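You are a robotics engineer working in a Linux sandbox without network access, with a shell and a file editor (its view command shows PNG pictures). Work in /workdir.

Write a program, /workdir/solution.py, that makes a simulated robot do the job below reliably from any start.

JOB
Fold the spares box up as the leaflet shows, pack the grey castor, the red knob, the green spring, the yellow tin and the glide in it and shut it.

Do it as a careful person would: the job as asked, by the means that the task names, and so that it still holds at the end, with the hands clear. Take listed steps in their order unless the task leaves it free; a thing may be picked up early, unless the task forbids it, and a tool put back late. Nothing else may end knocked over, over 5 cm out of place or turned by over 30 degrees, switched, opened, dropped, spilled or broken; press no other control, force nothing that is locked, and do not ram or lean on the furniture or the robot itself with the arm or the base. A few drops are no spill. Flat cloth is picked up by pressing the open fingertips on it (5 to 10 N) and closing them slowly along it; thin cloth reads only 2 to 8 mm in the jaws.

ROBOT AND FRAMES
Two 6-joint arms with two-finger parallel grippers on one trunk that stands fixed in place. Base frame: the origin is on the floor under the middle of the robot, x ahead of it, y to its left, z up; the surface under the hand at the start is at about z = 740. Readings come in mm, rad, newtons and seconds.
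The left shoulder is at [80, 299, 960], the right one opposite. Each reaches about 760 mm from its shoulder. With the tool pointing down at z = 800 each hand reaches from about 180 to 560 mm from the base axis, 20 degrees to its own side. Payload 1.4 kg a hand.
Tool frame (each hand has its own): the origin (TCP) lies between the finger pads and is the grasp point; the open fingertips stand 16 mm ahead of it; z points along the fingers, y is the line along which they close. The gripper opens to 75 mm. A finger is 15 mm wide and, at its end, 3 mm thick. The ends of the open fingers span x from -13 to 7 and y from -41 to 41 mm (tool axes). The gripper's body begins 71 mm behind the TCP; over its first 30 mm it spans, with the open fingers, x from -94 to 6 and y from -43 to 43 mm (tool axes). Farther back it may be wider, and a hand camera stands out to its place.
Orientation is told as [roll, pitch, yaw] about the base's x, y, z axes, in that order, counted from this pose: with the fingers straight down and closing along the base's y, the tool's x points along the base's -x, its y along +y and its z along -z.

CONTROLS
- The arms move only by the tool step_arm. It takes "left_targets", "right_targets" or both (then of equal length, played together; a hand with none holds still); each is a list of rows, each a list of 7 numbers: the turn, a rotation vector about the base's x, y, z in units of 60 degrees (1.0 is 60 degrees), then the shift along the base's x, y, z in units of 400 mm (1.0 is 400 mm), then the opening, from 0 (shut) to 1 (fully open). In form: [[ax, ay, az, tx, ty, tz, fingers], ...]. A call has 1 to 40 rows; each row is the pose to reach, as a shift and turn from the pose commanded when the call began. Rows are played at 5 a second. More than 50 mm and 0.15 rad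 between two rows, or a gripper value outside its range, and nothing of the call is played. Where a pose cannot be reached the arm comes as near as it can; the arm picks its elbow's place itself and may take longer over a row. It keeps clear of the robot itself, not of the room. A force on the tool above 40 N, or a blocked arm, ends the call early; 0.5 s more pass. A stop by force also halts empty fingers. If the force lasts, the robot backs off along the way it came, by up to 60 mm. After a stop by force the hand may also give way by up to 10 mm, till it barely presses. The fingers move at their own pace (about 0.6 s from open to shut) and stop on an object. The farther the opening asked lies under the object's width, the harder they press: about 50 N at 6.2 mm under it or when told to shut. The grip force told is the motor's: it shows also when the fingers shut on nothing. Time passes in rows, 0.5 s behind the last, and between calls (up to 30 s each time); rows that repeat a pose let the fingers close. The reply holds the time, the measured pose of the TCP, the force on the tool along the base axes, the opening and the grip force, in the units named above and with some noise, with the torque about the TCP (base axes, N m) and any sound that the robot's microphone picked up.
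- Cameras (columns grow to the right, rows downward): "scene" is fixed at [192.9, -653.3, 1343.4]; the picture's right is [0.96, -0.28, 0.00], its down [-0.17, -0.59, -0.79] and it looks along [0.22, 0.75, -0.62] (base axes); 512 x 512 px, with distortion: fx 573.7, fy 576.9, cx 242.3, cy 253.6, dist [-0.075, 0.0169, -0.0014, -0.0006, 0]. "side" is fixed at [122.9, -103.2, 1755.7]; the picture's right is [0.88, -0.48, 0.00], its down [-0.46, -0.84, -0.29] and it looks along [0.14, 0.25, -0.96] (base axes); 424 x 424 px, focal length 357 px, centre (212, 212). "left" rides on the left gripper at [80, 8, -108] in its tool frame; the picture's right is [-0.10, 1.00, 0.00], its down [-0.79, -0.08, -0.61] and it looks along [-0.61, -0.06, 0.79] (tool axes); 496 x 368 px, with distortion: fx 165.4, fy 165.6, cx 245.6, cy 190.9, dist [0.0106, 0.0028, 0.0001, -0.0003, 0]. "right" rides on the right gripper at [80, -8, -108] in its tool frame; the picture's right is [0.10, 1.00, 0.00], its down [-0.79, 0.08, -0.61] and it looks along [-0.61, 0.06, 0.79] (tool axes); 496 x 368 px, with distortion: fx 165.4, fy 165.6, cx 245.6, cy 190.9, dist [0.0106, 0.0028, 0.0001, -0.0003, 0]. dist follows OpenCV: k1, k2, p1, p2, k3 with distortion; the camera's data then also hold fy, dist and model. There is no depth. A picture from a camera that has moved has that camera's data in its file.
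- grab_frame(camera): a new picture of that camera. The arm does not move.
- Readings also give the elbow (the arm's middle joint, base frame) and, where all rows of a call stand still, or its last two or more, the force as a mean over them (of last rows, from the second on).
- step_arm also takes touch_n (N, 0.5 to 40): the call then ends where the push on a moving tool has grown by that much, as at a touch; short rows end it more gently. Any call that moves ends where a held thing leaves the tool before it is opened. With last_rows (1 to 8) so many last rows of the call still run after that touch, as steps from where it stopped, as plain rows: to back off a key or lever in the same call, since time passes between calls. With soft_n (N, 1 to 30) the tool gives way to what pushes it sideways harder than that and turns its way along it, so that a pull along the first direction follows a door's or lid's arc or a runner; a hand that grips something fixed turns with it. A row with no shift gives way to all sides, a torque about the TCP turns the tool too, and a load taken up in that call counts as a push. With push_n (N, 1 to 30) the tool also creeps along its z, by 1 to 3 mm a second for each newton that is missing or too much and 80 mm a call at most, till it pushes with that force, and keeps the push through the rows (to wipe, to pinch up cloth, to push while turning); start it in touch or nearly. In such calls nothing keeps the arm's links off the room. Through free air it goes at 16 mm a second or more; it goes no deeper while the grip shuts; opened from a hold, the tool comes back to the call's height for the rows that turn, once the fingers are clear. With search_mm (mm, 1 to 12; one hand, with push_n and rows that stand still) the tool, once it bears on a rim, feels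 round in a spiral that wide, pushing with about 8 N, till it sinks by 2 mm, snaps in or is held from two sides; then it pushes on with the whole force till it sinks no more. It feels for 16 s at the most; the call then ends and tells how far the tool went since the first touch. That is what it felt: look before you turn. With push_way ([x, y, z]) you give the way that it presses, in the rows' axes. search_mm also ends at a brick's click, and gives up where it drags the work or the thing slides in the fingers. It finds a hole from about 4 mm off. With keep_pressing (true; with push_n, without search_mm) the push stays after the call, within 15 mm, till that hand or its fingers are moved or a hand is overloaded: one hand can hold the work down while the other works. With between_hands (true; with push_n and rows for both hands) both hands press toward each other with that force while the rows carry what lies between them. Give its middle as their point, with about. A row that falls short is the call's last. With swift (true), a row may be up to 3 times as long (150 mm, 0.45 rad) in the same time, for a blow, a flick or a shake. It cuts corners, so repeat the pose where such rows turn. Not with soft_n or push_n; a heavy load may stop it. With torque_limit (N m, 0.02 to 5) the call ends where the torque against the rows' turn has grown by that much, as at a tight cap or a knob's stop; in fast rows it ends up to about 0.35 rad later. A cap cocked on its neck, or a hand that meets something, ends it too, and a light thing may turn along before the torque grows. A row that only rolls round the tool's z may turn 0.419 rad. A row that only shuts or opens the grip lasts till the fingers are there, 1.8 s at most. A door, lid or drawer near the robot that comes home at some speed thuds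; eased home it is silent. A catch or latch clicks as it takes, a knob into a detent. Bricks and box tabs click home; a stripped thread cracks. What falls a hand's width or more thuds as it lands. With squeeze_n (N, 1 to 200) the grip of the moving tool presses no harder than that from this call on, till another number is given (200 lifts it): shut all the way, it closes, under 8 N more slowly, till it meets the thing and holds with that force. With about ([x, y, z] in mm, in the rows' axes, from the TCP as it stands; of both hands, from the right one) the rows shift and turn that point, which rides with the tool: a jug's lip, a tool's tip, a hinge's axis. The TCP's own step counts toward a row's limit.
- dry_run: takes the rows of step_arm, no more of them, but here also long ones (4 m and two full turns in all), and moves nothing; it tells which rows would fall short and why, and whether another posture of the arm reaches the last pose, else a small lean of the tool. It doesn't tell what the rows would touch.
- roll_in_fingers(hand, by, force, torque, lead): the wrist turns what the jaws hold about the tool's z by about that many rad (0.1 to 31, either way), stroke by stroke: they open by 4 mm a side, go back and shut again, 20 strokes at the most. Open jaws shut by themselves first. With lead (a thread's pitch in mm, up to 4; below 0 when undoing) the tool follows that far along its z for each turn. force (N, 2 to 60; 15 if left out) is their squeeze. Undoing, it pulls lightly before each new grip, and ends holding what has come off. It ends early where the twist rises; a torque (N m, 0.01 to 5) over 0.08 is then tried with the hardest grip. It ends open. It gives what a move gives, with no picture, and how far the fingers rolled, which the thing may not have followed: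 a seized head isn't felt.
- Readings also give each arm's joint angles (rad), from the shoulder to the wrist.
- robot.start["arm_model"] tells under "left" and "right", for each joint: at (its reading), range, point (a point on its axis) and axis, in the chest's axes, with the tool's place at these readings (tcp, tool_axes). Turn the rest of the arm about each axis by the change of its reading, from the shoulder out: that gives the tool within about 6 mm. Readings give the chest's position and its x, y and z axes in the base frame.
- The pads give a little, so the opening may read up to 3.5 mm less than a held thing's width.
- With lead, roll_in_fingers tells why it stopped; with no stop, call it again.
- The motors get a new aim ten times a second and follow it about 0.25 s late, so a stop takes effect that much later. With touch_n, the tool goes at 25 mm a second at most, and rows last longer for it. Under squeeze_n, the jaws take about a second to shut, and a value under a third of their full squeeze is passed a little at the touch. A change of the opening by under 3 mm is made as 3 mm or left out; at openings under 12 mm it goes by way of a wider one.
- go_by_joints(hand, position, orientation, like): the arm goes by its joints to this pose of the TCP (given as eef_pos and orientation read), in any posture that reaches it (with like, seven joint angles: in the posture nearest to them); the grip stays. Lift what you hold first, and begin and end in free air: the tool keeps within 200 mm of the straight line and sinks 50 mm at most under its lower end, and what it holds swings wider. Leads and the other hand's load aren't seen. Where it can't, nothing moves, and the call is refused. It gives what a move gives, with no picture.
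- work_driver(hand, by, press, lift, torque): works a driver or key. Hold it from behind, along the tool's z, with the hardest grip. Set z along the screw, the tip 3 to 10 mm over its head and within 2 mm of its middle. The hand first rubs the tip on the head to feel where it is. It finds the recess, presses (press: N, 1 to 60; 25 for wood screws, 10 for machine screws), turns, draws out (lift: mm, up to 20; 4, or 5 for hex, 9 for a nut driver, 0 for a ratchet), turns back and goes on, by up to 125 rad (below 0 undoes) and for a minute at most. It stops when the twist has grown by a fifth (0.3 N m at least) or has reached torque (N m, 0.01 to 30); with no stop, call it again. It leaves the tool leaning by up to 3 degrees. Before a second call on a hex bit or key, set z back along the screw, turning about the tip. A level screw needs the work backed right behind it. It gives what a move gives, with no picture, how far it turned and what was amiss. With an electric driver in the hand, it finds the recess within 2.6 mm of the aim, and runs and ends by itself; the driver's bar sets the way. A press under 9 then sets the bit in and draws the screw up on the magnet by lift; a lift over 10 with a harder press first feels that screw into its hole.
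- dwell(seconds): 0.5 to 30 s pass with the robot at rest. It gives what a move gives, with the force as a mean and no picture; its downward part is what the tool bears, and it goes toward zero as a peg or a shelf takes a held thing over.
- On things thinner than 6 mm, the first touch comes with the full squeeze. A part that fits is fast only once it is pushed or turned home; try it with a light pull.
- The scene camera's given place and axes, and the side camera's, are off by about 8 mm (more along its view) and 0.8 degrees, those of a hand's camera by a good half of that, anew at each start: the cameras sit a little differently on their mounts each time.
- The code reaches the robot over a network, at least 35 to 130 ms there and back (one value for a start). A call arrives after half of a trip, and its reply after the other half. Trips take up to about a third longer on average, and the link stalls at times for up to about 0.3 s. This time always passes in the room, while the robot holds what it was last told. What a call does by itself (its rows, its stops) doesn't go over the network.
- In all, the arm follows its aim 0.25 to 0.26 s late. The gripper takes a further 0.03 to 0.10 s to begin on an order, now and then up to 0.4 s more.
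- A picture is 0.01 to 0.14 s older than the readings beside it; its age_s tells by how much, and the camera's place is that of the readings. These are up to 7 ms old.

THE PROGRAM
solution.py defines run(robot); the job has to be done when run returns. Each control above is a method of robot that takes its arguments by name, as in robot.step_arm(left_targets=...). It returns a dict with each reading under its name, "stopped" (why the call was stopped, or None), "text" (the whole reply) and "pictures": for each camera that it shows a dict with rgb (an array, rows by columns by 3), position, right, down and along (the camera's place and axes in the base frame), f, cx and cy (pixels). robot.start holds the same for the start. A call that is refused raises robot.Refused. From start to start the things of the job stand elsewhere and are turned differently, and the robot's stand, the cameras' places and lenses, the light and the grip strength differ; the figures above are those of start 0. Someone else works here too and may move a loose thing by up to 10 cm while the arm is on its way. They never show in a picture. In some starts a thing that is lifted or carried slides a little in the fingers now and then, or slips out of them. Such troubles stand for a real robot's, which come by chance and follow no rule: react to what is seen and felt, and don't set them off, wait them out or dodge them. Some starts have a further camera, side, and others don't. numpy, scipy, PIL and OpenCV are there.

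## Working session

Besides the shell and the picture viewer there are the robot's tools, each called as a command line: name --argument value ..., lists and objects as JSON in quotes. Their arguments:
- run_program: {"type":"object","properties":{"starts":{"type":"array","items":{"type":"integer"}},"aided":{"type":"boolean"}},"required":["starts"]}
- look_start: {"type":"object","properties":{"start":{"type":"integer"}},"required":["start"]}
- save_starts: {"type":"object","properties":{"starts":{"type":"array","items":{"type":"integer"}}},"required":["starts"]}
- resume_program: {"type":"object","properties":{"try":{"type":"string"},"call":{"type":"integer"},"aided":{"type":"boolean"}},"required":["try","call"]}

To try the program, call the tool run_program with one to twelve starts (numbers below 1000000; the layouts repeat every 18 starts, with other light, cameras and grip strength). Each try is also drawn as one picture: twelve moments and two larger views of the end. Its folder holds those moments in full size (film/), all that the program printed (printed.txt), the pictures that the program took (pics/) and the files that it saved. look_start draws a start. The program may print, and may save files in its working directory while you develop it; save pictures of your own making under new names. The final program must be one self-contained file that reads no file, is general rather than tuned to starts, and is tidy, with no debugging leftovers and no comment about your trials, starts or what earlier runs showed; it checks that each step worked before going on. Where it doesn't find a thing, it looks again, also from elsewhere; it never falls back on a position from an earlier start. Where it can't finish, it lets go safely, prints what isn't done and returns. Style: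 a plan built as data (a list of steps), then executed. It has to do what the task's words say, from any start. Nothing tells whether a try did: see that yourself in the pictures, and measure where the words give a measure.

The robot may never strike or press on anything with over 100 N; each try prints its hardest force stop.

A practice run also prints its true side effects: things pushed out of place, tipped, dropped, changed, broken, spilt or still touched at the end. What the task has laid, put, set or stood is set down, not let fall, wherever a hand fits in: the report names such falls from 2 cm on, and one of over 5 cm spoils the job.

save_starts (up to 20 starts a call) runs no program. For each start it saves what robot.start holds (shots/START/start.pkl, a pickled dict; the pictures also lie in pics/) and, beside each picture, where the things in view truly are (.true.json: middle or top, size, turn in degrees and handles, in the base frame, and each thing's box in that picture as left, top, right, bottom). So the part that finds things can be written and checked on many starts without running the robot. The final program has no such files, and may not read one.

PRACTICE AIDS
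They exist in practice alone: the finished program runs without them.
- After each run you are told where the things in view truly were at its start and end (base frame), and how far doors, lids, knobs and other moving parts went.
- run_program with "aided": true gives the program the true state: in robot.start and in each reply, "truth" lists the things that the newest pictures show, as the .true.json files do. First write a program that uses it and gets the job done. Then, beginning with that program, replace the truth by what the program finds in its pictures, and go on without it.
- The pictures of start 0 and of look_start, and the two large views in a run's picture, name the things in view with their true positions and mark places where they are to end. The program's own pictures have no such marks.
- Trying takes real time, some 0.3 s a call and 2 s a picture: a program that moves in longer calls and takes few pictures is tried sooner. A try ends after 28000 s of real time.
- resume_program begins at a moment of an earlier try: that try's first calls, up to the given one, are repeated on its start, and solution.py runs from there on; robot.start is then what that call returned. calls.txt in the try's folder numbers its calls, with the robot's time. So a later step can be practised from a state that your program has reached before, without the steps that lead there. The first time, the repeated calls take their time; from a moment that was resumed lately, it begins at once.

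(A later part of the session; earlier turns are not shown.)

```bash
cd /workdir; cat src/c_sight.py src/d_plan.py
```

```text
from b_arm import *
# ---------------------------------------------------------------- seeing the card

MOUNT = {'left': rigid(turn([-0.4967, -0.5469, 1.6024]), [79.8, 7.7, -107.7]),
         'right': rigid(turn([-0.5342, -0.4843, 1.4156]), [79.8, -7.7, -107.7])}
OPEN_TIPS = np.array([[6, -40, 16.5], [6, 40, 16.5]])


class Lens:
    """A picture with its camera model."""

    def __init__(self, picture, gains, arm):
        self.arm, self.bent, self.hidden = arm, None, None
        self.image = (picture['rgb'] * gains).astype(np.float32)
        self.size = np.array(self.image.shape[1::-1])
        self.focal = np.array([picture['f'], picture.get('fy', picture['f'])])
        self.centre = np.array([picture['cx'], picture['cy']])
        self.dist = np.array(picture.get('dist', np.zeros(5)), float)
        U, _, V = np.linalg.svd(np.c_[picture['right'], picture['down'], picture['along']])
        self.pose = rigid(U @ V, picture['position'])

    def warp(self, n):
        x, y = n[..., 0], n[..., 1]
        r = np.minimum(x * x + y * y, 6.0)
        k1, k2, p1, p2, k3 = self.dist
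        gain = 1 + r * (k1 + r * (k2 + r * k3))
        return np.stack([x * gain + 2 * p1 * x * y + p2 * (r + 2 * x * x),
                         y * gain + p1 * (r + 2 * y * y) + 2 * p2 * x * y], -1)

    def pixels(self, points):
        return self.warp(points[..., :2] / np.maximum(points[..., 2:], 1.0)) * self.focal + self.centre

    def rays(self, pixels):
        n = warped = (np.asarray(pixels, float) - self.centre) / self.focal
        for _ in range(5):
            n = n + warped - self.warp(n)
        return vec(n[..., 0], n[..., 1], 1)

    def shows(self, points, border=6):
        pixels = self.pixels(points)
        inside = (pixels > border).all(-1) & (pixels < self.size - 1 - border).all(-1)
        return (points[..., 2] > 25) & inside & (sample(self.hidden, pixels) < 0.01)

    def hide(self, centres, radii, solid):
        """Mark the part of the picture that these spheres and this convex solid cover."""
        pixels = np.stack(np.meshgrid(*[np.arange(1.5, n, 4) for n in self.size]), -1)
        rays, centres = self.rays(pixels).reshape(-1, 3), apply(inverse(self.pose), centres)
        distance = np.linalg.norm(centres, axis=1)
        radii, apart = radii + 2 + 0.03 * distance, distance > radii + 32
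        covered = rays @ centres[apart].T > np.outer(np.linalg.norm(rays, axis=1), np.sqrt((distance ** 2 - radii ** 2)[apart]))
        covered = covered.any(1) | (hit(moved(solid, inverse(self.pose)), rays) < np.inf)
        self.hidden = cv2.resize(np.float32(covered.reshape(pixels.shape[:2])), tuple(self.size))


def white_balance(picture):
    """Gains that take out a hand camera's colour cast, judged by the gripper's grey body."""
    grey = picture['rgb'][290:360, 200:300].mean((0, 1))
    return np.array([1.035, 1.02, 0.965]) * grey.mean() / grey


def sample(image, pixels):
    flat = pixels.astype(np.float32).reshape(len(pixels), -1, 2)
    values = cv2.remap(image, flat[..., 0], flat[..., 1], cv2.INTER_LINEAR, borderMode=cv2.BORDER_REPLICATE)
    return values.reshape(pixels.shape[:-1] + image.shape[2:])


def warmth(rgb):
    return (rgb[..., 0] - rgb[..., 2]) / (rgb[..., 0] + rgb[..., 2] + 10)


def hit(planes, rays):
    """Depth at which rays from the origin enter a convex solid."""
    slope = planes[:, :3] @ rays.T
    t = planes[:, 3:] / np.where(abs(slope) < 1e-9, 1e-9, slope)
    enter, leave = np.where(slope < 0, t, -np.inf).max(0), np.where(slope >= 0, t, np.inf).min(0)
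    return np.where((enter < leave) & (enter > 0), enter, np.inf)


def cast(frames, rays):
    """Depth of the first panel on each ray; frames map the panels to the camera."""
    return np.min([hit(moved(PANELS[name].planes, T), rays) for name, T in frames.items()], 0)


EDGE_POINTS = np.vstack([panel.edge_points for panel in PANELS.values()])
EDGE_OWNER = np.repeat(np.arange(len(PANELS)), [len(panel.edge_points) for panel in PANELS.values()])


def edge_points(frames, index=slice(None), ahead=0.0):
    T = np.array(list(frames.values()))[EDGE_OWNER[index]]
    return apply(T, EDGE_POINTS[index, :3] + ahead * EDGE_POINTS[index, 3:])


def silhouette(lens, frames, every=1):
    """The edge points on the card's outline in a picture: their numbers, pixels and outward normals."""
    points = edge_points(frames)
    pixels = lens.pixels(points)
    along = lens.pixels(edge_points(frames, ahead=1.0)) - pixels
    length = np.hypot(*along.T)
    index = np.flatnonzero(lens.shows(points) & (length * points[:, 2] / lens.focal[0] > 0.25))[::every]
    pixels, normals = pixels[index], along[index, ::-1] * [1, -1] / length[index, None]
    card = np.array([cast(frames, lens.rays(pixels + normals * k)) < np.inf for k in (-5, -2.5, -0.15, 0.15, 2.5, 5)])
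    outward, inward = card[:3].all(0) & ~card[3:].any(0), card[3:].all(0) & ~card[:3].any(0)
    normals[inward] *= -1
    keep = outward | inward
    return index[keep], pixels[keep], normals[keep]


def find_edges(image, pixels, normals, span):
    """How far along each normal the card ends against the table, and whether it was seen to."""
    span = span[:, None]
    reach = np.ceil(span.max())
    k = np.arange(-reach - 3, reach + 4.0)
    lines = pixels[:, None] + normals[:, None] * k[:, None]
    colour = np.mean([sample(image, lines + normals[:, None, ::-1] * [-j, j]) for j in (-1.2, 0, 1.2)], 0)
    u = colour[..., 0] - colour[..., 2]
    fall = (u[:, :-4] + 1.5 * u[:, 1:-3] - 1.5 * u[:, 3:-1] - u[:, 4:]) / 2.5
    inner, outer, here, k = colour[:, :-6], colour[:, 6:], fall[:, 1:-1], k[3:-3]
    good = ((here >= fall[:, :-2]) & (here > fall[:, 2:]) & (here > 12) & (abs(k) <= span) & (warmth(inner) > 0.09)
            & (warmth(outer) < np.minimum(warmth(inner) - 0.12, 0.08)))
    score = good * np.minimum(here, 45) * np.exp(-0.7 * (k / span) ** 2)
    best = score.argmax(1)
    a, b, c = (fall[np.arange(len(pixels)), best + j] for j in range(3))
    return k[best] + np.clip(0.5 * (a - c) / np.minimum(a - 2 * b + c, -1e-6), -0.5, 0.5), score.max(1) > 0


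def find_fingertip(grey, pixel, r=14):
    """The pixel of the dark fingertip near this one, if it stands against an even background."""
    u, v = pixel.astype(int)
    patch = grey[v - r:v + r + 8, u - r:u + r + 1]
    light, dark = np.median(patch[:r // 2]), np.percentile(patch[-8:], 15)
    if light < 1.5 * dark + 10:
        return None
    count, labels = cv2.connectedComponents((patch < (light + dark) / 2).astype(np.uint8))
    finger = (labels == np.bincount(labels[-1], minlength=count)[1:].argmax() + 1).astype(np.uint8)
    top = np.flatnonzero(finger.any(1))[0]
    near = cv2.dilate(finger, np.ones((5, 5)))
    ring = (cv2.dilate(near, np.ones((5, 5))) > near)[:top + 8]
    core = cv2.erode(finger, np.ones((3, 3)))[top + 4:top + 9] > 0
    if not 4 < top < len(patch) - 9 or not core.any():
        return None
    around = patch[:top + 8][ring]
    light = np.median(around)
    if around.std() > 0.08 * light:
        return None
    cover = np.clip((light - patch) / (light - np.median(patch[top + 4:top + 9][core])), 0, 1) * near
    widths = cover.sum(1)
    row = np.interp(2.0, np.maximum.accumulate(widths[:top + 6]), np.arange(top + 6))
    middles = cover @ np.arange(2 * r + 1) / np.maximum(widths, 1e-6)
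    return np.array([u - r + np.interp(row + np.arange(2, 6), np.arange(len(patch)), middles).mean(), v - r + row])


def slopes(function, x, index):
    """Jacobian of a function with respect to some entries of x."""
    value = function(x)
    J = np.zeros((len(value), len(x)))
    for i in index:
        J[:, i] = (function(x + 1e-5 * (np.arange(len(x)) == i)) - value) / 1e-5
    return J


class Belief:
    """Kalman filter for the box's place, its creases, both arms' calibration and one picture's jitter."""

    PLACE = np.arange(3)
    FOLDS = np.arange(3, 3 + len(CREASES))
    ARM = {'left': FOLDS[-1] + 1 + np.arange(18), 'right': FOLDS[-1] + 19 + np.arange(18)}
    JITTER = FOLDS[-1] + 37 + np.arange(6)

    def __init__(self):
        self.x = np.zeros(self.JITTER[-1] + 1)
        self.P = np.eye(len(self.x)) * 0.2 ** 2
        for index in self.ARM.values():
            self.expect(index, [0, -0.011, 0.012] + [0] * 11 + [-2, 0, -0.014, 0],
                        [0.01, 0.012, 0.015, 0.035, 0.03, 0.05, 4, 4, 5] + [0.008] * 3 + [5, 5, 5, 0.008, 0.008, 0.003])

    def box(self, x=None):
        return flat_pose(*(self.x if x is None else x)[self.PLACE])

    def folds(self, x=None):
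        return dict(zip(CREASES, (self.x if x is None else x)[self.FOLDS]))

    def expect(self, index, value, deviation):
        self.x[index] = value
        self.P[index, :] = self.P[:, index] = 0
        self.P[index, index] = np.square(deviation)

    def expect_folds(self, folds, deviation):
        self.expect(self.FOLDS[[CREASES.index(name) for name in folds]], list(folds.values()), deviation)

    def loosen(self, mm):
        """Allow for the box having been nudged, and its bent creases with it."""
        bent = self.FOLDS[abs(self.x[self.FOLDS]) > 3]
        self.P[self.PLACE, self.PLACE] += np.square([mm, mm, mm / 120])
        self.P[bent, bent] = np.maximum(self.P[bent, bent], min(0.4 * mm, 4) ** 2)

    def camera(self, lens, x):
        arm, calibration = lens.arm, x[self.ARM[lens.arm.name]]
        return arm.pose(calibration, lens.bent) @ MOUNT[arm.name] @ nudge(calibration[6:12]) @ nudge(x[self.JITTER])

    def see_fingertips(self, lens):
        index = self.ARM[lens.arm.name][6:12]
        for tip in OPEN_TIPS:
            def pixel(x):
                return lens.pixels(apply(inverse(MOUNT[lens.arm.name] @ nudge(x[index])), tip))

            seen = find_fingertip(lens.image.mean(2), pixel(0 * self.x))
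            if seen is None:
                continue
            J, error = slopes(pixel, self.x, index), seen - pixel(self.x)
            S = J @ self.P @ J.T + 0.25 * np.eye(2)
            if error @ np.linalg.solve(S, error) < 14:
                gain = self.P @ J.T @ np.linalg.inv(S)
                self.x, self.P = self.x + gain @ error, self.P - gain @ S @ gain.T

    def see_card(self, lens):
        """Fit the card's outline to a picture; returns the share of it that was found, and the camera's pose."""
        self.expect(self.JITTER, 0, [0.7] * 3 + [0.002] * 3)
        x, C, W, share = self.x.copy(), self.P, np.linalg.inv(self.P), 0.8

        def view(x):
            return inverse(self.camera(lens, x)) @ self.box(x)

        for round_ in range(7):
            V, frames = view(x), panel_frames(self.folds(x))
            index, pixels, normals = silhouette(lens, {name: V @ T for name, T in frames.items()})
            if len(index) < 8:
                break

            def across(V, points):
                return np.sum(lens.pixels(apply(V, points)) * normals, 1)

            points = edge_points(frames, index)
            J = (slopes(lambda x: across(view(x), points), x, np.r_[self.PLACE, self.ARM[lens.arm.name], self.JITTER])
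                 + slopes(lambda x: across(V, edge_points(panel_frames(self.folds(x)), index)), x, self.FOLDS))
            doubt = np.maximum(np.sum(J @ self.P * J, 1) * 0.36 ** round_, np.sum(J @ C * J, 1))
            span = np.clip(2.5 * np.sqrt(doubt), 3, 28)
            offset, found = find_edges(lens.image, pixels, normals, span)
            J, offset, span, change = J[found], offset[found], span[found], np.zeros(len(x))
            for k in (2, 3, 5):
                scale = np.maximum(span / k, 0.6)
                weight = 0.2 / scale ** 2 / (1 + ((offset - J @ change) / scale) ** 2) ** 1.5
                H = W + J.T @ (J * weight[:, None])
                change = np.linalg.solve(H, J.T @ (weight * offset) - W @ (x - self.x))
            x, C = x + change, np.linalg.inv(H)
            tolerance = np.maximum(1.2, 1.8 * lens.focal[0] / apply(V, points[found])[:, 2])
            share = (np.sum(abs(offset - J @ change) < tolerance) + 8) / (len(index) + 10)
        self.x, self.P, pose = x, (C + C.T) / 2, self.camera(lens, x)
        self.x[self.JITTER] = 0
        return share, pose

    def fitted(self, lenses):
        """A copy fitted to these pictures, loosened first if that helps: the share found, the copy, the cameras' poses."""
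        fits = []
        for slack in (0, 8):
            belief = copy.deepcopy(self)
            belief.loosen(slack)
            shares, poses = zip(*map(belief.see_card, lenses))
            fits.append(((np.mean(shares) + min(shares)) / 2 - slack / 120, belief, poses))
            if fits[-1][0] > 0.75:
                break
        return max(fits, key=lambda fit: fit[0])
from c_sight import *
# ---------------------------------------------------------------- choosing and making moves

SHELF = np.array([[1, 0, 0, 172], [0, 1, 0, 425], [0, -1, 0, 425], [0, 0, 1, 853], [0, 0, -1, -795.0]])
UNLIMITED = 200
SHORT_ROW = re.compile(r'(left|right) hand out of reach[^:]*: row (\d+)(?:.*?short by ([\d.]+) mm and ([\d.]+) rad)?')


@dataclass
class Move:
    """A waypoint of a stroke. Pose, push and point hold one entry for each option of the stroke."""
    pose: np.ndarray
    opening: float = 0.0
    force: np.ndarray = (0.0, 0.0, 0.0)
    torque: np.ndarray = (0.0, 0.0, 0.0)
    at: np.ndarray = (0.0, 0.0, 16.0)
    folds: dict = field(default_factory=dict)   # creases that the stroke has bent by then
    touches: tuple = ()                         # panels or spares that the pads may touch
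    box: np.ndarray = None                      # where the stroke has dragged the box by then
    grip: float = 0.0                           # how far under `opening` the jaws are asked to go
    step: float = 30.0
    pause: int = 0
    cost: np.ndarray = 0.0                      # how little each option is liked

    def push(self):
        return np.concatenate(np.broadcast_arrays(self.force, self.torque), -1).astype(float)


@dataclass
class Stroke:
    """The ways to do one thing: rows of options, and an arm's moves for such rows."""
    options: np.ndarray
    moves: callable
    mismatch: callable = None  # of a hold: how badly each row suits the working hand's option


def penalty(margin):
    return np.where(margin > 0, np.exp(-np.maximum(margin, 0)), np.inf)


def arm_gap(one, many):
    """Least distance of one arm's beads from each set of the other's."""
    one, many = (np.float32(points - [350, 0, 850]) for points in (one, many))
    square = (many * many).sum(-1)[..., None] + (one * one).sum(-1) - 2 * many @ one.T
    return (np.sqrt(np.maximum(square, 0)) - np.float32(RADII[:, None] + RADII)).min((1, 2))


class Hands:
    """Both arms, what is known of the table, and moves that keep clear of it."""

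    def __init__(self, robot):
        self.robot, self.belief = robot, Belief()
        self.arms = [Arm(name, robot.start, self.belief.x[Belief.ARM[name]]) for name in ('left', 'right')]
        self.gains = {arm: white_balance(robot.start['pictures'][arm.name]) for arm in self.arms}
        self.spares, self.packed, self.obstacles, self.clicks = {}, [], [], 0
        self.sights = {arm: Lens(robot.start['pictures'][arm.name], 1, arm) for arm in self.arms}
        for arm, lens in self.sights.items():
            lens.pose = arm.plan @ MOUNT[arm.name]
            lens.hide(self.shapes(arm, arm.q, 0)[0], RADII, SHELF)

    def other(self, arm):
        return self.arms[arm is self.arms[0]]

    def call(self, control, **arguments):
        return getattr(self.robot, control)(**arguments)

    def play(self, **options):
        """Play the queued rows of both arms together, and go on past harmless hitches."""
        hitches = 0
        while any(arm.rows for arm in self.arms):
            trouble, harm = self.play_some(options)
            hitches += harm
            if hitches >= 1:
                for arm in self.arms:
                    arm.restart()
                raise Trouble(f'a move was cut short: {trouble}')

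    def play_some(self, options):
        """One call of step_arm; returns what cut it short, if anything did, and how bad that is, from 0 to 1."""
        busy = [arm for arm in self.arms if arm.rows]
        for arm in busy:
            arm.rows[:1] = [(T, arm.rows[0][1]) for T in rows_to(arm.aim, arm.rows[0][0])]
        count = max(len(arm.rows) for arm in busy)
        try:
            reply = self.call('step_arm', **{arm.name + '_targets': arm.wait(count - len(arm.rows)).targets() for arm in busy},
                              **options)
        except self.robot.Refused as refusal:
            return refusal, 1
        self.clicks += reply['text'].count('click')
        stop, shorts = reply['stopped'] or '', SHORT_ROW.findall(reply['text'])
        last = min(count, 40, *map(int, re.findall(r'in row (\d+)', stop)), *[int(short[1]) for short in shorts])
        shorts = {name: (float(mm or 30), float(angle or 0.1)) for name, _, mm, angle in shorts}
        for arm in self.arms:
            arm.read(reply)
            if stop:
                arm.aim, arm.rows = arm.told, arm.wait(1).rows[last - 1 if arm in busy else 0:]
            elif arm in busy:
                arm.played(last, shorts.get(arm.name, (0, 0)))
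        if stop:
            return stop, 0.25 if 'left the tool' in stop and not any(arm.load for arm in self.arms) else 1
        return 'out of reach', sum(0.05 + mm / 100 + angle for mm, angle in shorts.values())

    def level(self):
        """Let the arm with fewer queued rows wait for the other."""
        for arm in self.arms:
            arm.wait(max(len(self.other(arm).rows) - len(arm.rows), 0))

    def picture(self, arm):
        lens = Lens(self.call('grab_frame', camera=arm.name)['pictures'][arm.name], self.gains[arm], arm)
        arm.told = lens.pose @ inverse(MOUNT[arm.name])
        lens.bent = arm.bent_joints()
        if arm.width > OPEN - 1:
            self.belief.see_fingertips(lens)
        lens.pose = self.belief.camera(lens, self.belief.x)
        bodies = [self.shapes(each, each.joints(each.pose()), each.width)[0] for each in self.arms]
        lens.hide(np.vstack(bodies), np.tile(RADII, 2), SHELF + [0, 0, 0, 10])
        return lens

    def adopt(self, lenses, share, belief, poses, least=0.45):
        """Take over a fit if it found enough of the card's outline; says whether it did."""
        if share >= least:
            self.belief = belief
            for lens, pose in zip(lenses, poses):
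                lens.pose = pose
            for arm in self.arms:
                arm.calibration = belief.x[Belief.ARM[arm.name]]
        return share >= least

    def fit(self, lenses):
        return self.adopt(lenses, *self.belief.fitted(lenses))

    def look(self, arm):
        """Correct the belief by a picture; only an outline that is nowhere near it is a trouble."""
        lens = self.picture(arm)
        fit = self.belief.fitted([lens])
        if not self.adopt([lens], *fit) and fit[0] < 0.3:
            raise Trouble('the box is not where it was')

    def shapes(self, arm, q, opening, push=np.zeros(6), at=TIP):
        """Beads of the arm as it stands, beads as its controller sees it, and the room left to its joints."""
        aim = arm.aim_joints(q, push, at)
        real = apply(arm.foot(arm.calibration), arm_beads(arm.side, q, opening))
        return real, arm_beads(arm.side, aim, opening), joint_room(aim)

    def margins(self, shapes, folds={}, touches=(), box=None, bulk=0.0):
        """Clearances, each in units of what is comfortable; `bulk` is how far a load stands out from the fingertips."""
        real, aimed, room = shapes
        tips, pads = np.zeros((2, len(RADII)), np.float32)
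        tips[TIP_BEADS] = pads[PAD_BEADS] = 999
        radii = RADII + bulk * (tips > 0)
        card, things = np.full((2,) + real.shape[:-1], 999, np.float32)
        local = np.float32(apply(inverse(self.belief.box() if box is None else box), real))
        for name, frame in panel_frames(self.belief.folds() | folds).items():
            card = np.minimum(card, card_distance(local, name, frame) + pads * (name in touches))
        for name, spare in self.spares.items():
            if spare.pose is not None:
                things = np.minimum(things, spare.distance(real) + pads * (name in touches))
        for planes in self.obstacles:
            things = np.minimum(things, (solid_distance(real, planes) - RADII - 6) / 2 + RADII)
        clearances = [(card - 1, 5), (things - 1, 5), (real[..., 2] - TABLE + tips * (bulk == 0), 3),
                      (np.minimum(solid_distance(real, SHELF), solid_distance(aimed, SHELF)) - 2, 5)]
        return np.stack([room / 0.06] + [(d - radii).min(-1) / unit for d, unit in clearances], -1)

    def rate(self, arm, moves):
        """The options of a stroke that can be made: their numbers, their costs and their beads at each move."""
        count = max(len(move.pose) for move in moves)
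        joints = [np.broadcast_to(arm.joints(move.pose), (count, 6)) for move in moves]
        keep = np.flatnonzero(joint_room(np.array(joints)).min(0) > -0.05)
        cost, shapes = np.zeros((len(keep), 5)), []
        for move, q in zip(moves, joints):
            if not len(keep):
                break
            push, at = np.broadcast_to(move.push(), (count, 6)), np.broadcast_to(move.at, (count, 3))
            shape = self.shapes(arm, q[keep], move.opening, push[keep], at[keep])
            cost = np.maximum(cost, penalty(self.margins(shape, move.folds, move.touches, move.box)))
            good = np.isfinite(cost).all(1)
            keep, cost, shapes = keep[good], cost[good], [s[:, good] for s in shapes + [np.array(shape[:2])]]
        return keep, cost.sum(1) + np.broadcast_to(sum(move.cost for move in moves), count)[keep], np.array(shapes)

    def present(self, arm):
        return self.shapes(arm, arm.q, arm.width, arm.push, arm.at)

    def choose(self, stroke, hold=None, arms=None):
        """The least cost of a stroke, its arm and option, and the other arm's option for holding meanwhile."""
        best, choice = np.inf, None
        for arm in arms or self.arms:
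            moves = stroke.moves(arm, stroke.options)
            keep, cost, shapes = self.rate(arm, moves)
            if not len(keep):
                continue
            if hold is None:
                if arms and self.other(arm).push.any():
                    beside = self.present(self.other(arm))
                    cost += penalty((np.min([arm_gap(beside[k], shape[k]) for shape in shapes for k in (0, 1)], 0) - 5) / 8)
                if cost.min() < best:
                    best, choice = cost.min(), (arm, stroke.options[keep[cost.argmin()]], None)
                continue
            holding = hold.moves(self.other(arm), hold.options)
            holding += [replace(holding[-1], folds=move.folds, cost=0) for move in moves if move.folds]
            held, held_cost, held_shapes = self.rate(self.other(arm), holding)
            for i in np.argsort(cost)[:200 * bool(len(held))]:
                total = cost[i] + held_cost + hold.mismatch(hold.options[held], stroke.options[keep[i]])
                crowding = np.zeros(len(held))
                for shape in shapes[::-1, :, i]:
                    for k in (0, 1):
                        j = np.flatnonzero(total + crowding < best)
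                        crowding[j] = np.maximum(crowding[j], penalty((arm_gap(shape[k], held_shapes[-1, k, j]) - 5) / 8))
                j = np.argmin(total + crowding)
                if total[j] + crowding[j] < best:
                    best, choice = total[j] + crowding[j], (arm, stroke.options[keep[i]], hold.options[held[j]])
        return best, choice

    def clearances(self, arm, q, opening):
        """The margins of an arm in free air, and last its margin from the other arm."""
        other = self.other(arm)
        beside, shapes = self.present(other), self.shapes(arm, q, opening)
        apart = np.minimum(arm_gap(beside[0], shapes[0]), arm_gap(beside[1], shapes[1]))
        return np.c_[self.margins(shapes, bulk=arm.bulk), (apart - (5 if other.push.any() else 25)) / 8]

    def route(self, arm, goal, opening):
        """The legs, in joint angles, of a free way to a pose, or None; the opening changes after the first leg."""
        margins = functools.partial(self.clearances, arm)

        def toll(q, room):
            height = chain(arm.side, q)[2][:, 2, 3] - TABLE
            return 0.1 + np.exp(-np.clip(room / 3, -2, None)).sum(1) + height / 500 * (arm.load is not None)

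        start, end = arm.joints(np.array([arm.plan, goal]))
        first, last = margins(start[None], arm.width)[0], margins(end[None], opening)[0]
        allowed = np.minimum(0, np.minimum(first, np.r_[last[:-1], 0]) - 0.3)
        spread = grid((230, 330, 450), np.array([0, 130, 260, 400]) * arm.side, (830, 900, 970))
        vias = [[arm.home], *[place(T[:3, :3], spread) for T in (arm.plan, goal)],
                *[shift([0, 0, 0, -60], np.array([0, 0, 80, 0]) * arm.side, [45, 110, 30, 30]) @ T for T in (arm.plan, goal)]]
        vias = np.vstack([(start + end) / 2, arm.joints(np.vstack(vias))])
        nodes = np.vstack([start, end, vias[(margins(vias, opening) >= allowed).all(1)]])
        rows = np.ceil(np.max(abs(nodes[:, None] - nodes) / [0.06, 0.07, 0.09, 0.11, 0.11, 0.13], -1) + 1e-6)
        tolls = toll(nodes, margins(nodes, opening))
        cost, legs = rows * np.minimum(tolls[:, None], tolls) + 0.2, {}
        cost[0, 1] = np.inf
        while True:
            before, way = dijkstra(cost, indices=0, return_predecessors=True)[1], [1]
            if before[1] < 0:
                return None
            while way[0]:
                way.insert(0, before[way[0]])
            if all(leg in legs for leg in zip(way, way[1:])):
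                return [legs[leg] for leg in zip(way, way[1:])]
            for i, j in zip(way, way[1:]):
                if (i, j) not in legs:
                    legs[i, j] = q = np.linspace(nodes[i], nodes[j], int(rows[i, j]) + 1)[1:]
                    room = margins(q, opening if i else arm.width)
                    cost[i, j] = toll(q, room).sum() + 0.2 if (room >= allowed).all() else np.inf

    def travel(self, arm, goal, opening=None, ask=True):
        """Queue a move through free air; the other arm makes way if it has to."""
        opening, other = arm.opening if opening is None else opening, self.other(arm)
        legs = self.route(arm, goal, opening)
        if legs is None and ask and not other.push.any():
            self.travel(other, other.home, ask=False)
            self.play()
            legs = self.route(arm, goal, opening)
        if legs is None:
            raise Trouble(f'no free way for the {arm.name} arm')
        arm.swing(legs[0])
        arm.opening = opening
        return arm.swing(np.vstack(legs[1:]))

    def park(self, arm):
        if gap(arm.plan, arm.home)[0] > 25:
            self.travel(arm, arm.home)
            self.play()

    def follow(self, arm, moves, holder=None):
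        """Queue a stroke; the hand that holds the work leans against its sideways push."""
        for move in moves:
            arm.go(move.pose, move.push(), max(move.opening - move.grip, 0), np.array(move.at), move.step)
            arm.wait(move.pause)
            if holder:
                holder.wait(max(0, len(arm.rows) - len(holder.rows) - 1))
                holder.go(holder.plan, np.r_[-0.45 * move.push()[:2], holder.push[2]])
```

```bash
cd /workdir; cat src/e_move.py
```

```text
from e_find import *
# ---------------------------------------------------------------- holding, sliding and carrying

SHUT = np.vstack([FINGER, FINGER * [1, -1, 1, 1]])
FLOOR = 2 * HALF
INSIDE = np.array([[-80, -52], [80, 63]])  # the part of the floor that wings and flap leave free
LAYOUTS = [{'grey castor': (-33 * s, 22, 70 + 50 * s), 'red knob': (0, -28, 0), 'green spring': (55 * s, -28, 0),
            'yellow tin': (37 * s, 34, 0), 'glide': (-55 * s, -27, 0)} for s in (1, -1)]  # x, y and turn of each in the box
LEANS = (-10, 5, 20, 32, 44)
HANDY = np.array([405, -15])               # where the arms get at all sides of the box


def stands_out(R, direction, depth=12):
    """How far the last `depth` mm of the shut fingers stand out from their tip in this direction."""
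    near = SHUT[SHUT[:, 2] > TIP[2] - depth]
    way = times(np.swapaxes(R, -1, -2), direction)
    return np.max(way @ (near[:, :3] - TIP).T + near[:, 3], -1)


def clear(move, offset, **more):
    """A waypoint beside another, with no push."""
    return replace(move, pose=rigid(p=offset) @ move.pose, force=np.zeros(3), torque=np.zeros(3), **more)


def stations(way, step):
    """Places (x, y, yaw) of the box along a way, about `step` apart."""
    legs = [np.linspace(a, b, int(np.linalg.norm((b - a) * [1, 1, 250]) / step) + 2)[1:] for a, b in zip(way, way[1:])]
    return np.vstack([way[0], *legs])


class Mover(Finder):
    """Strokes that hold the card down, slide it, and carry the spares."""

    handled = None

    def lying(self):
        """The panels that lie on the table, or nearly."""
        return tuple(name for name, T in panel_frames(self.belief.folds()).items() if T[2, 2] > 0.9)

    def holding(self, xs, ys, best, on_wall=False, leans=(-28, 0, 28), way=(), folds={}):
        """Shut fingers press the card down at one of these places, if they can near `best`, and lead it along `way`."""
        touches = (*FRONT, *FRONT_EARS, 'lid', 'flap') if on_wall else self.lying()

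        def moves(arm, options):
            x, y, yaw, lean_x, lean_y = options.T
            R, box = hand(yaw, lean_x, lean_y), self.belief.box()
            low = FLOOR + WALL * on_wall + stands_out(R, -UP)
            over = [Move(box @ place(R, vec(x, y, low + z)), step=20, folds=folds, touches=touches * (z < 20))
                    for z in (70, 12, 0)]
            down, press = replace(over[2], force=-11 * UP, step=3, pause=1), arm.firmest(over[2].pose)
            cost = np.hypot(lean_x, lean_y) / 80 + on_wall * np.cos(rad(yaw)) ** 2 / 2
            if len(way):
                return [*over[:2], replace(down, cost=cost),
                        *[replace(down, pose=flat_pose(*to) @ inverse(box) @ down.pose, box=flat_pose(*to)) for to in way[1:]]]
            return [*over[:2], down, replace(over[2], force=vec(0, 0, -press), cost=cost + (19 - press) / 5)]

        def mismatch(options, work):
            return np.hypot(*(options[:, :2] - best(work)).T) / 80

        options, frames = grid(xs, ys, range(-135, 181, 45), (-20, 0, 20), leans), panel_frames(self.belief.folds())
        off_card = np.min([card_distance(options[:, :3] * [1, 1, 0], name, frames[name]) for name in self.lying()], 0)
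        return Stroke(options[(off_card < 2) | on_wall], moves, mismatch)

    def chosen(self, stroke, hold=None, arms=None):
        choice = self.choose(stroke, hold, arms)[1]
        if choice is None:
            raise NoRoom('no room for the hands')
        return choice

    def begin(self, stroke, hold=None):
        """Choose a stroke, take hold, look from its first pose; returns the arm, its moves and the holder."""
        arm, option, held = self.chosen(stroke, hold)
        holder = self.other(arm) if hold else None
        if holder:
            first = hold.moves(holder, held)[0]
            self.travel(holder, first.pose, 0).wait(1)
            self.play()
            self.look(holder)
            *down, press = hold.moves(holder, held)
            self.follow(holder, down)
            self.play()
            self.note('hold', holder)
            holder.go(holder.pose(), press.push())
            self.play()
            self.belief.loosen(4)
        else:
            self.park(self.other(arm))
        first = stroke.moves(arm, option)[0]
        self.travel(arm, first.pose, first.opening).wait(1)
        self.play()
        self.look(arm)
        return arm, stroke.moves(arm, option), holder

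    def end(self, holder, slack=4):
        if holder:
            holder.rise(18)
            self.play()
        self.belief.loosen(slack)

    def pinch(self, names, options, height, folds={}):
        """Poses in the box frame with the pads on both faces of a panel, the tips this far from its crease.

        An option is the panel's number among the names, the place along its crease, the hand's flip and its lean.
        """
        number, along, flip, lean = options
        frames = panel_frames(self.belief.folds() | folds)
        F = np.array([frames[name] @ crease_frame(name) for name in names])[np.int32(number)] @ rigid(spin(1, np.pi / 2))
        return F @ place(spin(0, rad(lean)) @ hand(90 * flip), vec(0, along, height))

    def dragging(self, way):
        """A standing side wall is pinched at its top and the box is led along a way of places (x, y, yaw)."""
        standing = [name for name in SIDES if 65 < self.belief.folds()[name] < 105]

        def moves(arm, options):
            def move(box, height, opening=3, **more):
                return Move(box @ self.pinch(standing, options.T, WALL - 20 + height), opening, touches=standing, box=box,
                            grip=3 * (opening == 3), **more)

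            start, *places = [self.belief.box(), *[flat_pose(*to) for to in way[1:]]]
            return [move(start, 60, 36, cost=abs(options.T[1]) / 100 + abs(options.T[3]) / 60), move(start, 0, 36, step=12),
                    move(start, 0, pause=3), move(start, 3), *[move(to, 3, step=10) for to in places],
                    move(places[-1], 0, pause=2), move(places[-1], 0, 24, pause=2), move(places[-1], 70, 24, pause=1)]

        return Stroke(grid(range(len(standing)), (-35, 0, 35), (-1, 1), (-30, -15, 0, 15, 30)), moves) if standing else None

    def shift_box(self, way):
        """Drag the box along a way by a wall, or if none can be held, slide it under the fingertips."""
        stroke = self.dragging(way)
        if stroke is None or self.choose(stroke)[1] is None:
            return self.slide(way)
        arm, moves, _ = self.begin(stroke)
        self.follow(arm, moves[1:3])
        self.play()
        if arm.width < 1.0:
            raise Trouble('the side wall is not in the fingers')
        self.follow(arm, moves[3:-2])
        self.belief.expect(Belief.PLACE, way[-1], [7, 7, 0.05])
        self.play()
        self.note('*dragged', arm)
        self.follow(arm, moves[-2:])
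        self.play()
        self.look(arm)

    def slide(self, way):
        """Both hands press on the card, far apart, and lead it along a way of places (x, y, yaw)."""
        front = self.holding((-35, 0, 35), (-105, -35), None, way=way)
        lid = self.holding((-35, 0, 35), (170, 215), lambda work: (0, 215), way=way)
        arm, option, held = self.chosen(front, lid)
        strokes = {arm: (front, option), self.other(arm): (lid, held)}
        for arm, (stroke, option) in strokes.items():
            self.travel(arm, stroke.moves(arm, option)[0].pose, 0).wait(1)
            self.play()
        for arm in strokes:
            self.look(arm)
        for arm, (stroke, option) in strokes.items():
            self.follow(arm, stroke.moves(arm, option)[:3])
        self.play()
        grips = {arm: inverse(self.belief.box()) @ arm.pose() for arm in strokes}
        pulls = {arm: np.zeros(2) for arm in strokes}
        for station in [*stations([self.belief.x[Belief.PLACE], *way[1:]], 10)[1:], *[way[-1]] * 3]:
            for arm, grip in grips.items():
                arm.go(flat_pose(*station) @ grip, [*pulls[arm], -11]).wait(1)
            self.level()
            self.play()
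            for arm, pull in pulls.items():
                pulls[arm] = capped(pull + 0.55 * arm.force_for(arm.lag() * [1, 1, 0])[:2], 13)
                self.note('slide', arm)
        for arm in strokes:
            arm.go(arm.pose(), -9 * UP).rise(18)
        self.play()
        self.belief.expect(Belief.PLACE, way[-1], [10, 10, 0.05])
        self.inspect()

    def card_points(self, places):
        """Points round the card's panels with the box at each of these places."""
        return apply(flat_pose(*np.transpose(places))[:, None], edge_points(panel_frames(self.belief.folds()))[::5])

    def way_to(self, goal):
        """A way for the box that keeps it off the leaflet and the shelf, or None."""
        start = self.belief.x[Belief.PLACE]
        nearer = [min(start[0], goal[0]) - back for back in (0, 25)]
        for via in [[], *[[np.r_[x, start[1:]]] for x in nearer], *[[np.r_[x, start[1:]], np.r_[x, goal[1:]]] for x in nearer]]:
            points = self.card_points(stations([start, *via, goal], 12))
            room = np.min([solid_distance(points, planes).min(1) for planes in [SHELF - [0, 0, 0, -4], *self.obstacles]], 0)
            if room[-1] > 14 and room.min() > min(room[0] - 0.5, 12):
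                return [start, *via, goal]
        return None

    def near_card(self, way, wanted=30):
        """The spares on the table that the card would come close to on this way, or leave less room than wanted."""
        points = self.card_points(stations(way, 15))
        room = np.r_[np.full(len(points) - 1, 16), wanted]
        return [name for name, spare in self.spares.items()
                if name not in self.packed and (spare.distance(points).min(1) < room).any()]

    def effort(self, strokes, goal, without=()):
        """What the strokes would cost with the box at this place and these spares out of the way."""
        trial = copy.copy(self)
        trial.belief, trial.spares = copy.deepcopy(self.belief), {k: v for k, v in self.spares.items() if k not in without}
        trial.belief.x[Belief.PLACE] = goal
        return strokes(trial) + max(self.first_edge + 50 - goal[0], 0) / 20  # the base stays where table was seen

    def make_room(self, strokes, easy):
        """Slide the box, and set spares aside, unless the strokes (a function that rates them) are easy as things lie."""
        for _ in range(3):
            cost = self.effort(strokes, self.belief.x[Belief.PLACE]) - 0.6
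            if cost < easy:
                return
            self.place_leaflet()
            cost, way, blocking = self.better_place(strokes, cost, easy)
            if way is None:
                return
            for name in blocking:
                self.set_aside(name, way, self.spares[name].pose[:3, 3])
            if len(way) > 1:
                self.shift_box([self.belief.x[Belief.PLACE], *way[1:]])
            easy = max(easy, cost) + 0.3

    def pick(self, names, strokes, easy):
        """The first of these panels whose strokes are easy as things lie, or else the easiest, with room made for it."""
        costs = {}
        for name in names:
            costs[name] = self.effort(functools.partial(strokes, name=name), self.belief.x[Belief.PLACE])
            if costs[name] - 0.6 < easy:
                return name
        name = min(costs, key=costs.get)
        self.make_room(functools.partial(strokes, name=name), easy)
        return name

    def better_place(self, strokes, cost, easy):
        """What the strokes cost at a better place for the box, the way there, and the spares that are in that way."""
        here, best, tried = self.belief.x[Belief.PLACE], (cost, None, ()), 0
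        straight = np.pi * np.round(here[2] / np.pi)
        goals = grid(range(325, 446, 20), HANDY[1] + np.arange(-120, 121, 40), straight + rad([-22, -14, -7, 0, 7, 14, 22]))
        odd = (np.linalg.norm((goals - [*HANDY, straight]) / [50, 150, 0.6], axis=1)
               + np.linalg.norm((goals - here) / [500, 500, 2], axis=1))
        ways = itertools.islice(filter(None, map(self.way_to, goals[np.argsort(odd)])), 24)
        for way, wanted in itertools.chain([([here], 30)], zip(ways, itertools.cycle([30] * 7 + [100])), [([here], 100)]):
            blocking = self.near_card(way, wanted)
            if len(way) == 1 and not blocking:
                continue
            cost, tried = self.effort(strokes, way[-1], blocking) + 0.2 * len(blocking), tried + 1
            if cost < best[0]:
                best = cost, way, blocking
            if best[0] < easy + tried / 12:
                break
        return best

    def taking(self, name):
        """A spare is gripped from above and lifted; an option is the hand's yaw on it and its lean."""
        spare = self.spares[name]

        def moves(arm, options):
            yaw, lean = options.T
            wide = min(spare.width + 36, OPEN)

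            def move(height, opening, **more):
                return Move(shift(0, 0, height) @ spare.pose @ spare.grasp(yaw, lean), opening, touches=(name,), **more)

            cost = abs(lean - 10) / 50 + np.minimum(abs(np.sin(rad(yaw))) * 2, 0.8) * bool(spare.period)
            return [move(70, OPEN, cost=cost), move(40, wide, pause=1), move(0, wide, step=8, pause=1),
                    move(0, spare.width, grip=OPEN, pause=5), move(60, spare.width, grip=OPEN, step=15)]

        return Stroke(grid(spare.grips or range(0, 360, 20), LEANS), moves)

    def setting(self, name, goals, costs):
        """A spare is set down; an option is the grasp and the number of one of these poses."""
        spare = self.spares[name]

        def moves(arm, options):
            yaw, lean, goal = options.T

            def move(height, free=0, **more):
                pose = shift(0, 0, height) @ goals[np.int32(goal)] @ spare.grasp(yaw, lean)
                return Move(pose, spare.width + free, grip=OPEN * (free == 0), touches=(name,), **more)

            return [move(75, cost=costs[np.int32(goal)]), move(12, step=12), move(0, force=-1.5 * UP, step=3, pause=2),
                    move(0, 9, pause=3), move(70, 9, step=12)]

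        return Stroke(grid(spare.grips or [0], LEANS, range(len(goals))), moves)

    def plan_carry(self, name, taking, setting, slack):
        """The arm and grasp with which a spare is taken and set down most easily, and the ways to set it down then.

        To do both with one grasp may cost `slack` more than to do each in the easiest way.
        """
        best, choice, apart = np.inf, None, np.full(2, np.inf)
        for arm in self.arms:
            (takes, costs, _), (sets, set_costs, _) = (self.rate(arm, s.moves(arm, s.options)) for s in (taking, setting))
            apart = np.minimum(apart, [costs.min(initial=np.inf), set_costs.min(initial=np.inf)])
            for grasp, cost in zip(taking.options[takes], costs):
                same = (setting.options[sets, :2] == grasp * [bool(self.spares[name].period), 1]).all(1)
                if same.any() and cost + set_costs[same].min() < best:
                    best, choice = cost + set_costs[same].min(), (arm, grasp, replace(setting, options=setting.options[sets[same]]))
        if choice is None or best > apart.sum() + slack:
            raise NoRoom(f'no hand can carry the {name} there')
        return choice

    def sight(self, arm, name):
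        """Look for a spare where it should be; says how far off it is."""
        spare, lens, self.handled = self.spares[name], self.picture(arm), name
        self.fit([lens])
        for reach in (20, 120):
            score, pose = spare.match(lens, spare.pose[:2, 3], reach, spare.pose[2, 3] - TABLE)
            others = [other.pose for other in self.spares.values() if other is not spare and other.pose is not None]
            if score > 0.66 and all(gap(pose, other)[0] > 22 for other in others):
                if spare.period:
                    turns = [pose @ rigid(spin(2, a)) for a in rad(np.arange(0, 360, spare.period))]
                    pose = min(turns, key=lambda turned: gap(turned, spare.pose)[1])
                (distance, angle), spare.pose, self.handled = gap(pose, spare.pose), pose, None
                return distance + 20 * angle
        raise Trouble(f'the {name} is not where it was')

    def carry(self, name, goals, costs, slack=np.inf):
        """Pick a spare up and set it down at the best of these poses."""
        spare, taking = self.spares[name], self.taking(name)
        for tolerance in (9, 9, 12, 16, 20):
            arm, grasp, setting = self.plan_carry(name, taking, self.setting(name, goals, costs), slack)
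            self.park(self.other(arm))
            self.travel(arm, taking.moves(arm, grasp)[0].pose, OPEN).wait(2)
            self.play()
            if self.sight(arm, name) > tolerance:
                continue
            self.follow(arm, taking.moves(arm, grasp)[1:2])
            self.play()
            if self.sight(arm, name) < tolerance:
                break
        else:
            raise Trouble(f'the {name} does not stay where it is seen')
        self.handled, (_, above, down, grip, lift) = name, taking.moves(arm, grasp)
        self.follow(arm, [above, down])
        self.play()
        self.note('down', arm)
        if arm.lag()[2] < -9:
            raise Trouble(f'the fingers do not get down beside the {name}')
        self.bear(arm, name, [grip], squeeze_n=30)
        arm.load, arm.bulk = down, 26.0
        self.bear(arm, name, [lift])
        option = self.chosen(setting, arms=[arm])[1]
        self.travel(arm, setting.moves(arm, option)[0].pose).wait(2)
        self.bear(arm, name, [])
        self.fit([self.picture(arm)])
        moves = setting.moves(arm, option)
        self.bear(arm, name, moves[:3])
        self.note('*set', arm)
        if arm.lag()[2] < -14:
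            raise Trouble(f'the {name} does not get down')
        spare.pose = rigid(p=-arm.lag() * [1, 1, 0]) @ goals[int(option[2])]
        arm.load, arm.bulk = None, 0.0
        self.follow(arm, moves[3:])
        self.play(squeeze_n=UNLIMITED)
        self.handled = None
        return arm

    def bear(self, arm, name, moves, **options):
        self.follow(arm, moves)
        self.play(**options)
        self.check_load(arm, name)

    def check_load(self, arm, name):
        if not -8 < arm.width - self.spares[name].width < 14:
            raise Trouble(f'the {name} is not in the fingers')

    def set_aside(self, name, way, near):
        """Carry a spare to a free place near this point that is well clear of the box's way."""
        spare, last = self.spares[name], way[-1]
        places = np.array([*stations(way, 15), [*HANDY, np.pi * np.round(last[2] / np.pi)]])
        before_front = apply(flat_pose(*places[-2:].T), [0, -235, 0])
        card = np.vstack([self.card_points(places).reshape(-1, 3)[::3], before_front])
        spots = grid(np.arange(max(self.first_edge + 20, 240), 570, 20), self.middle + np.arange(-520, 521, 20), [TABLE + 10])
        room = [np.linalg.norm(spots[:, None] - card, axis=-1).min(1) - 15,
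                *[solid_distance(spots, planes) - 30 for planes in self.obstacles],
                *[other.distance(spots) for other in self.spares.values() if other is not spare]]
        cost = np.linalg.norm(spots - near, axis=1) / 150 + np.exp((65 - np.min(room, 0)) / 12)
        best = np.argsort(cost)[:8]
        x, y, yaw = np.r_[tuple(np.c_[spots[best, :2], np.full(len(best), a)] for a in rad(np.arange(0, 360, 45)))].T
        self.sight(self.carry(name, flat_pose(x, y, yaw), np.tile(cost[best], 8)), name)

    def places_in_box(self, name, reach, step):
        """Poses for a spare within reach of its slot in either layout, and how much is wrong with each."""
        spare, box, poses, costs = self.spares[name], self.belief.box(), [], []
        shifts = np.arange(-reach, reach + 1, step)
        offsets = grid(shifts, shifts, (-15, 0, 15) if spare.period and reach < 20 else range(0, 360, 30))
        for layout in LAYOUTS:
            x, y, yaw = (layout[name] + offsets).T
            pose = box @ rigid(spin(2, rad(yaw)), vec(x, y, FLOOR))
            centres, radii = apply(pose[:, None], spare.balls * [1, 1, 0]), spare.balls[:, 2]
            local = apply(inverse(box), centres)[..., :2]
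            room = [np.minimum(local - INSIDE[0], INSIDE[1] - local).min(-1) + 6,
                    *[self.spares[other].distance(centres) for other in self.packed]]
            astray = sum(np.linalg.norm(self.spares[other].pose[:2, 3] - apply(box, vec(*layout[other][:2], 0))[:2])
                         for other in self.packed)
            poses.append(pose)
            costs.append(np.hypot(*offsets.T[:2]) / 12 + np.exp((4 - (np.min(room, 0) - radii).min(1)) / 2) + astray / 30
                         + bool(spare.period) * 20 * np.sin(np.pi * offsets[:, 2] / 360) ** 2)
        poses, costs = np.vstack(poses), np.hstack(costs)
        best = np.argsort(costs)[:min(np.sum(costs < costs.min() + 2 + reach / 8), 200 if spare.period else 900)]
        return poses[best], costs[best]

    def pack(self, name):
        """Set a spare down in its slot, by way of a handier place if that helps, or else wherever it fits."""
        spare = self.spares[name]
        for reach, step, slack in ((5, 5, 1.2), (5, 5, 1.2), (15, 5, np.inf), (120, 8, np.inf)):
            try:
                self.carry(name, *self.places_in_box(name, reach, step), slack)
                return self.packed.append(name)
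            except NoRoom:
                if self.handled or reach > 15:
                    raise
            if not spare.relayed:
                spare.relayed = True
                self.set_aside(name, [self.belief.x[Belief.PLACE]], vec(self.belief.x[0], spare.pose[1, 3], TABLE))

    def in_box(self, name):
        spare = self.spares[name]
        centres = apply(inverse(self.belief.box()) @ spare.pose, spare.balls * [1, 1, 0])[:, :2]
        return (np.minimum(centres - INSIDE[0], INSIDE[1] + [0, 10] - centres).min(1) - spare.balls[:, 2]).min() > -6
```

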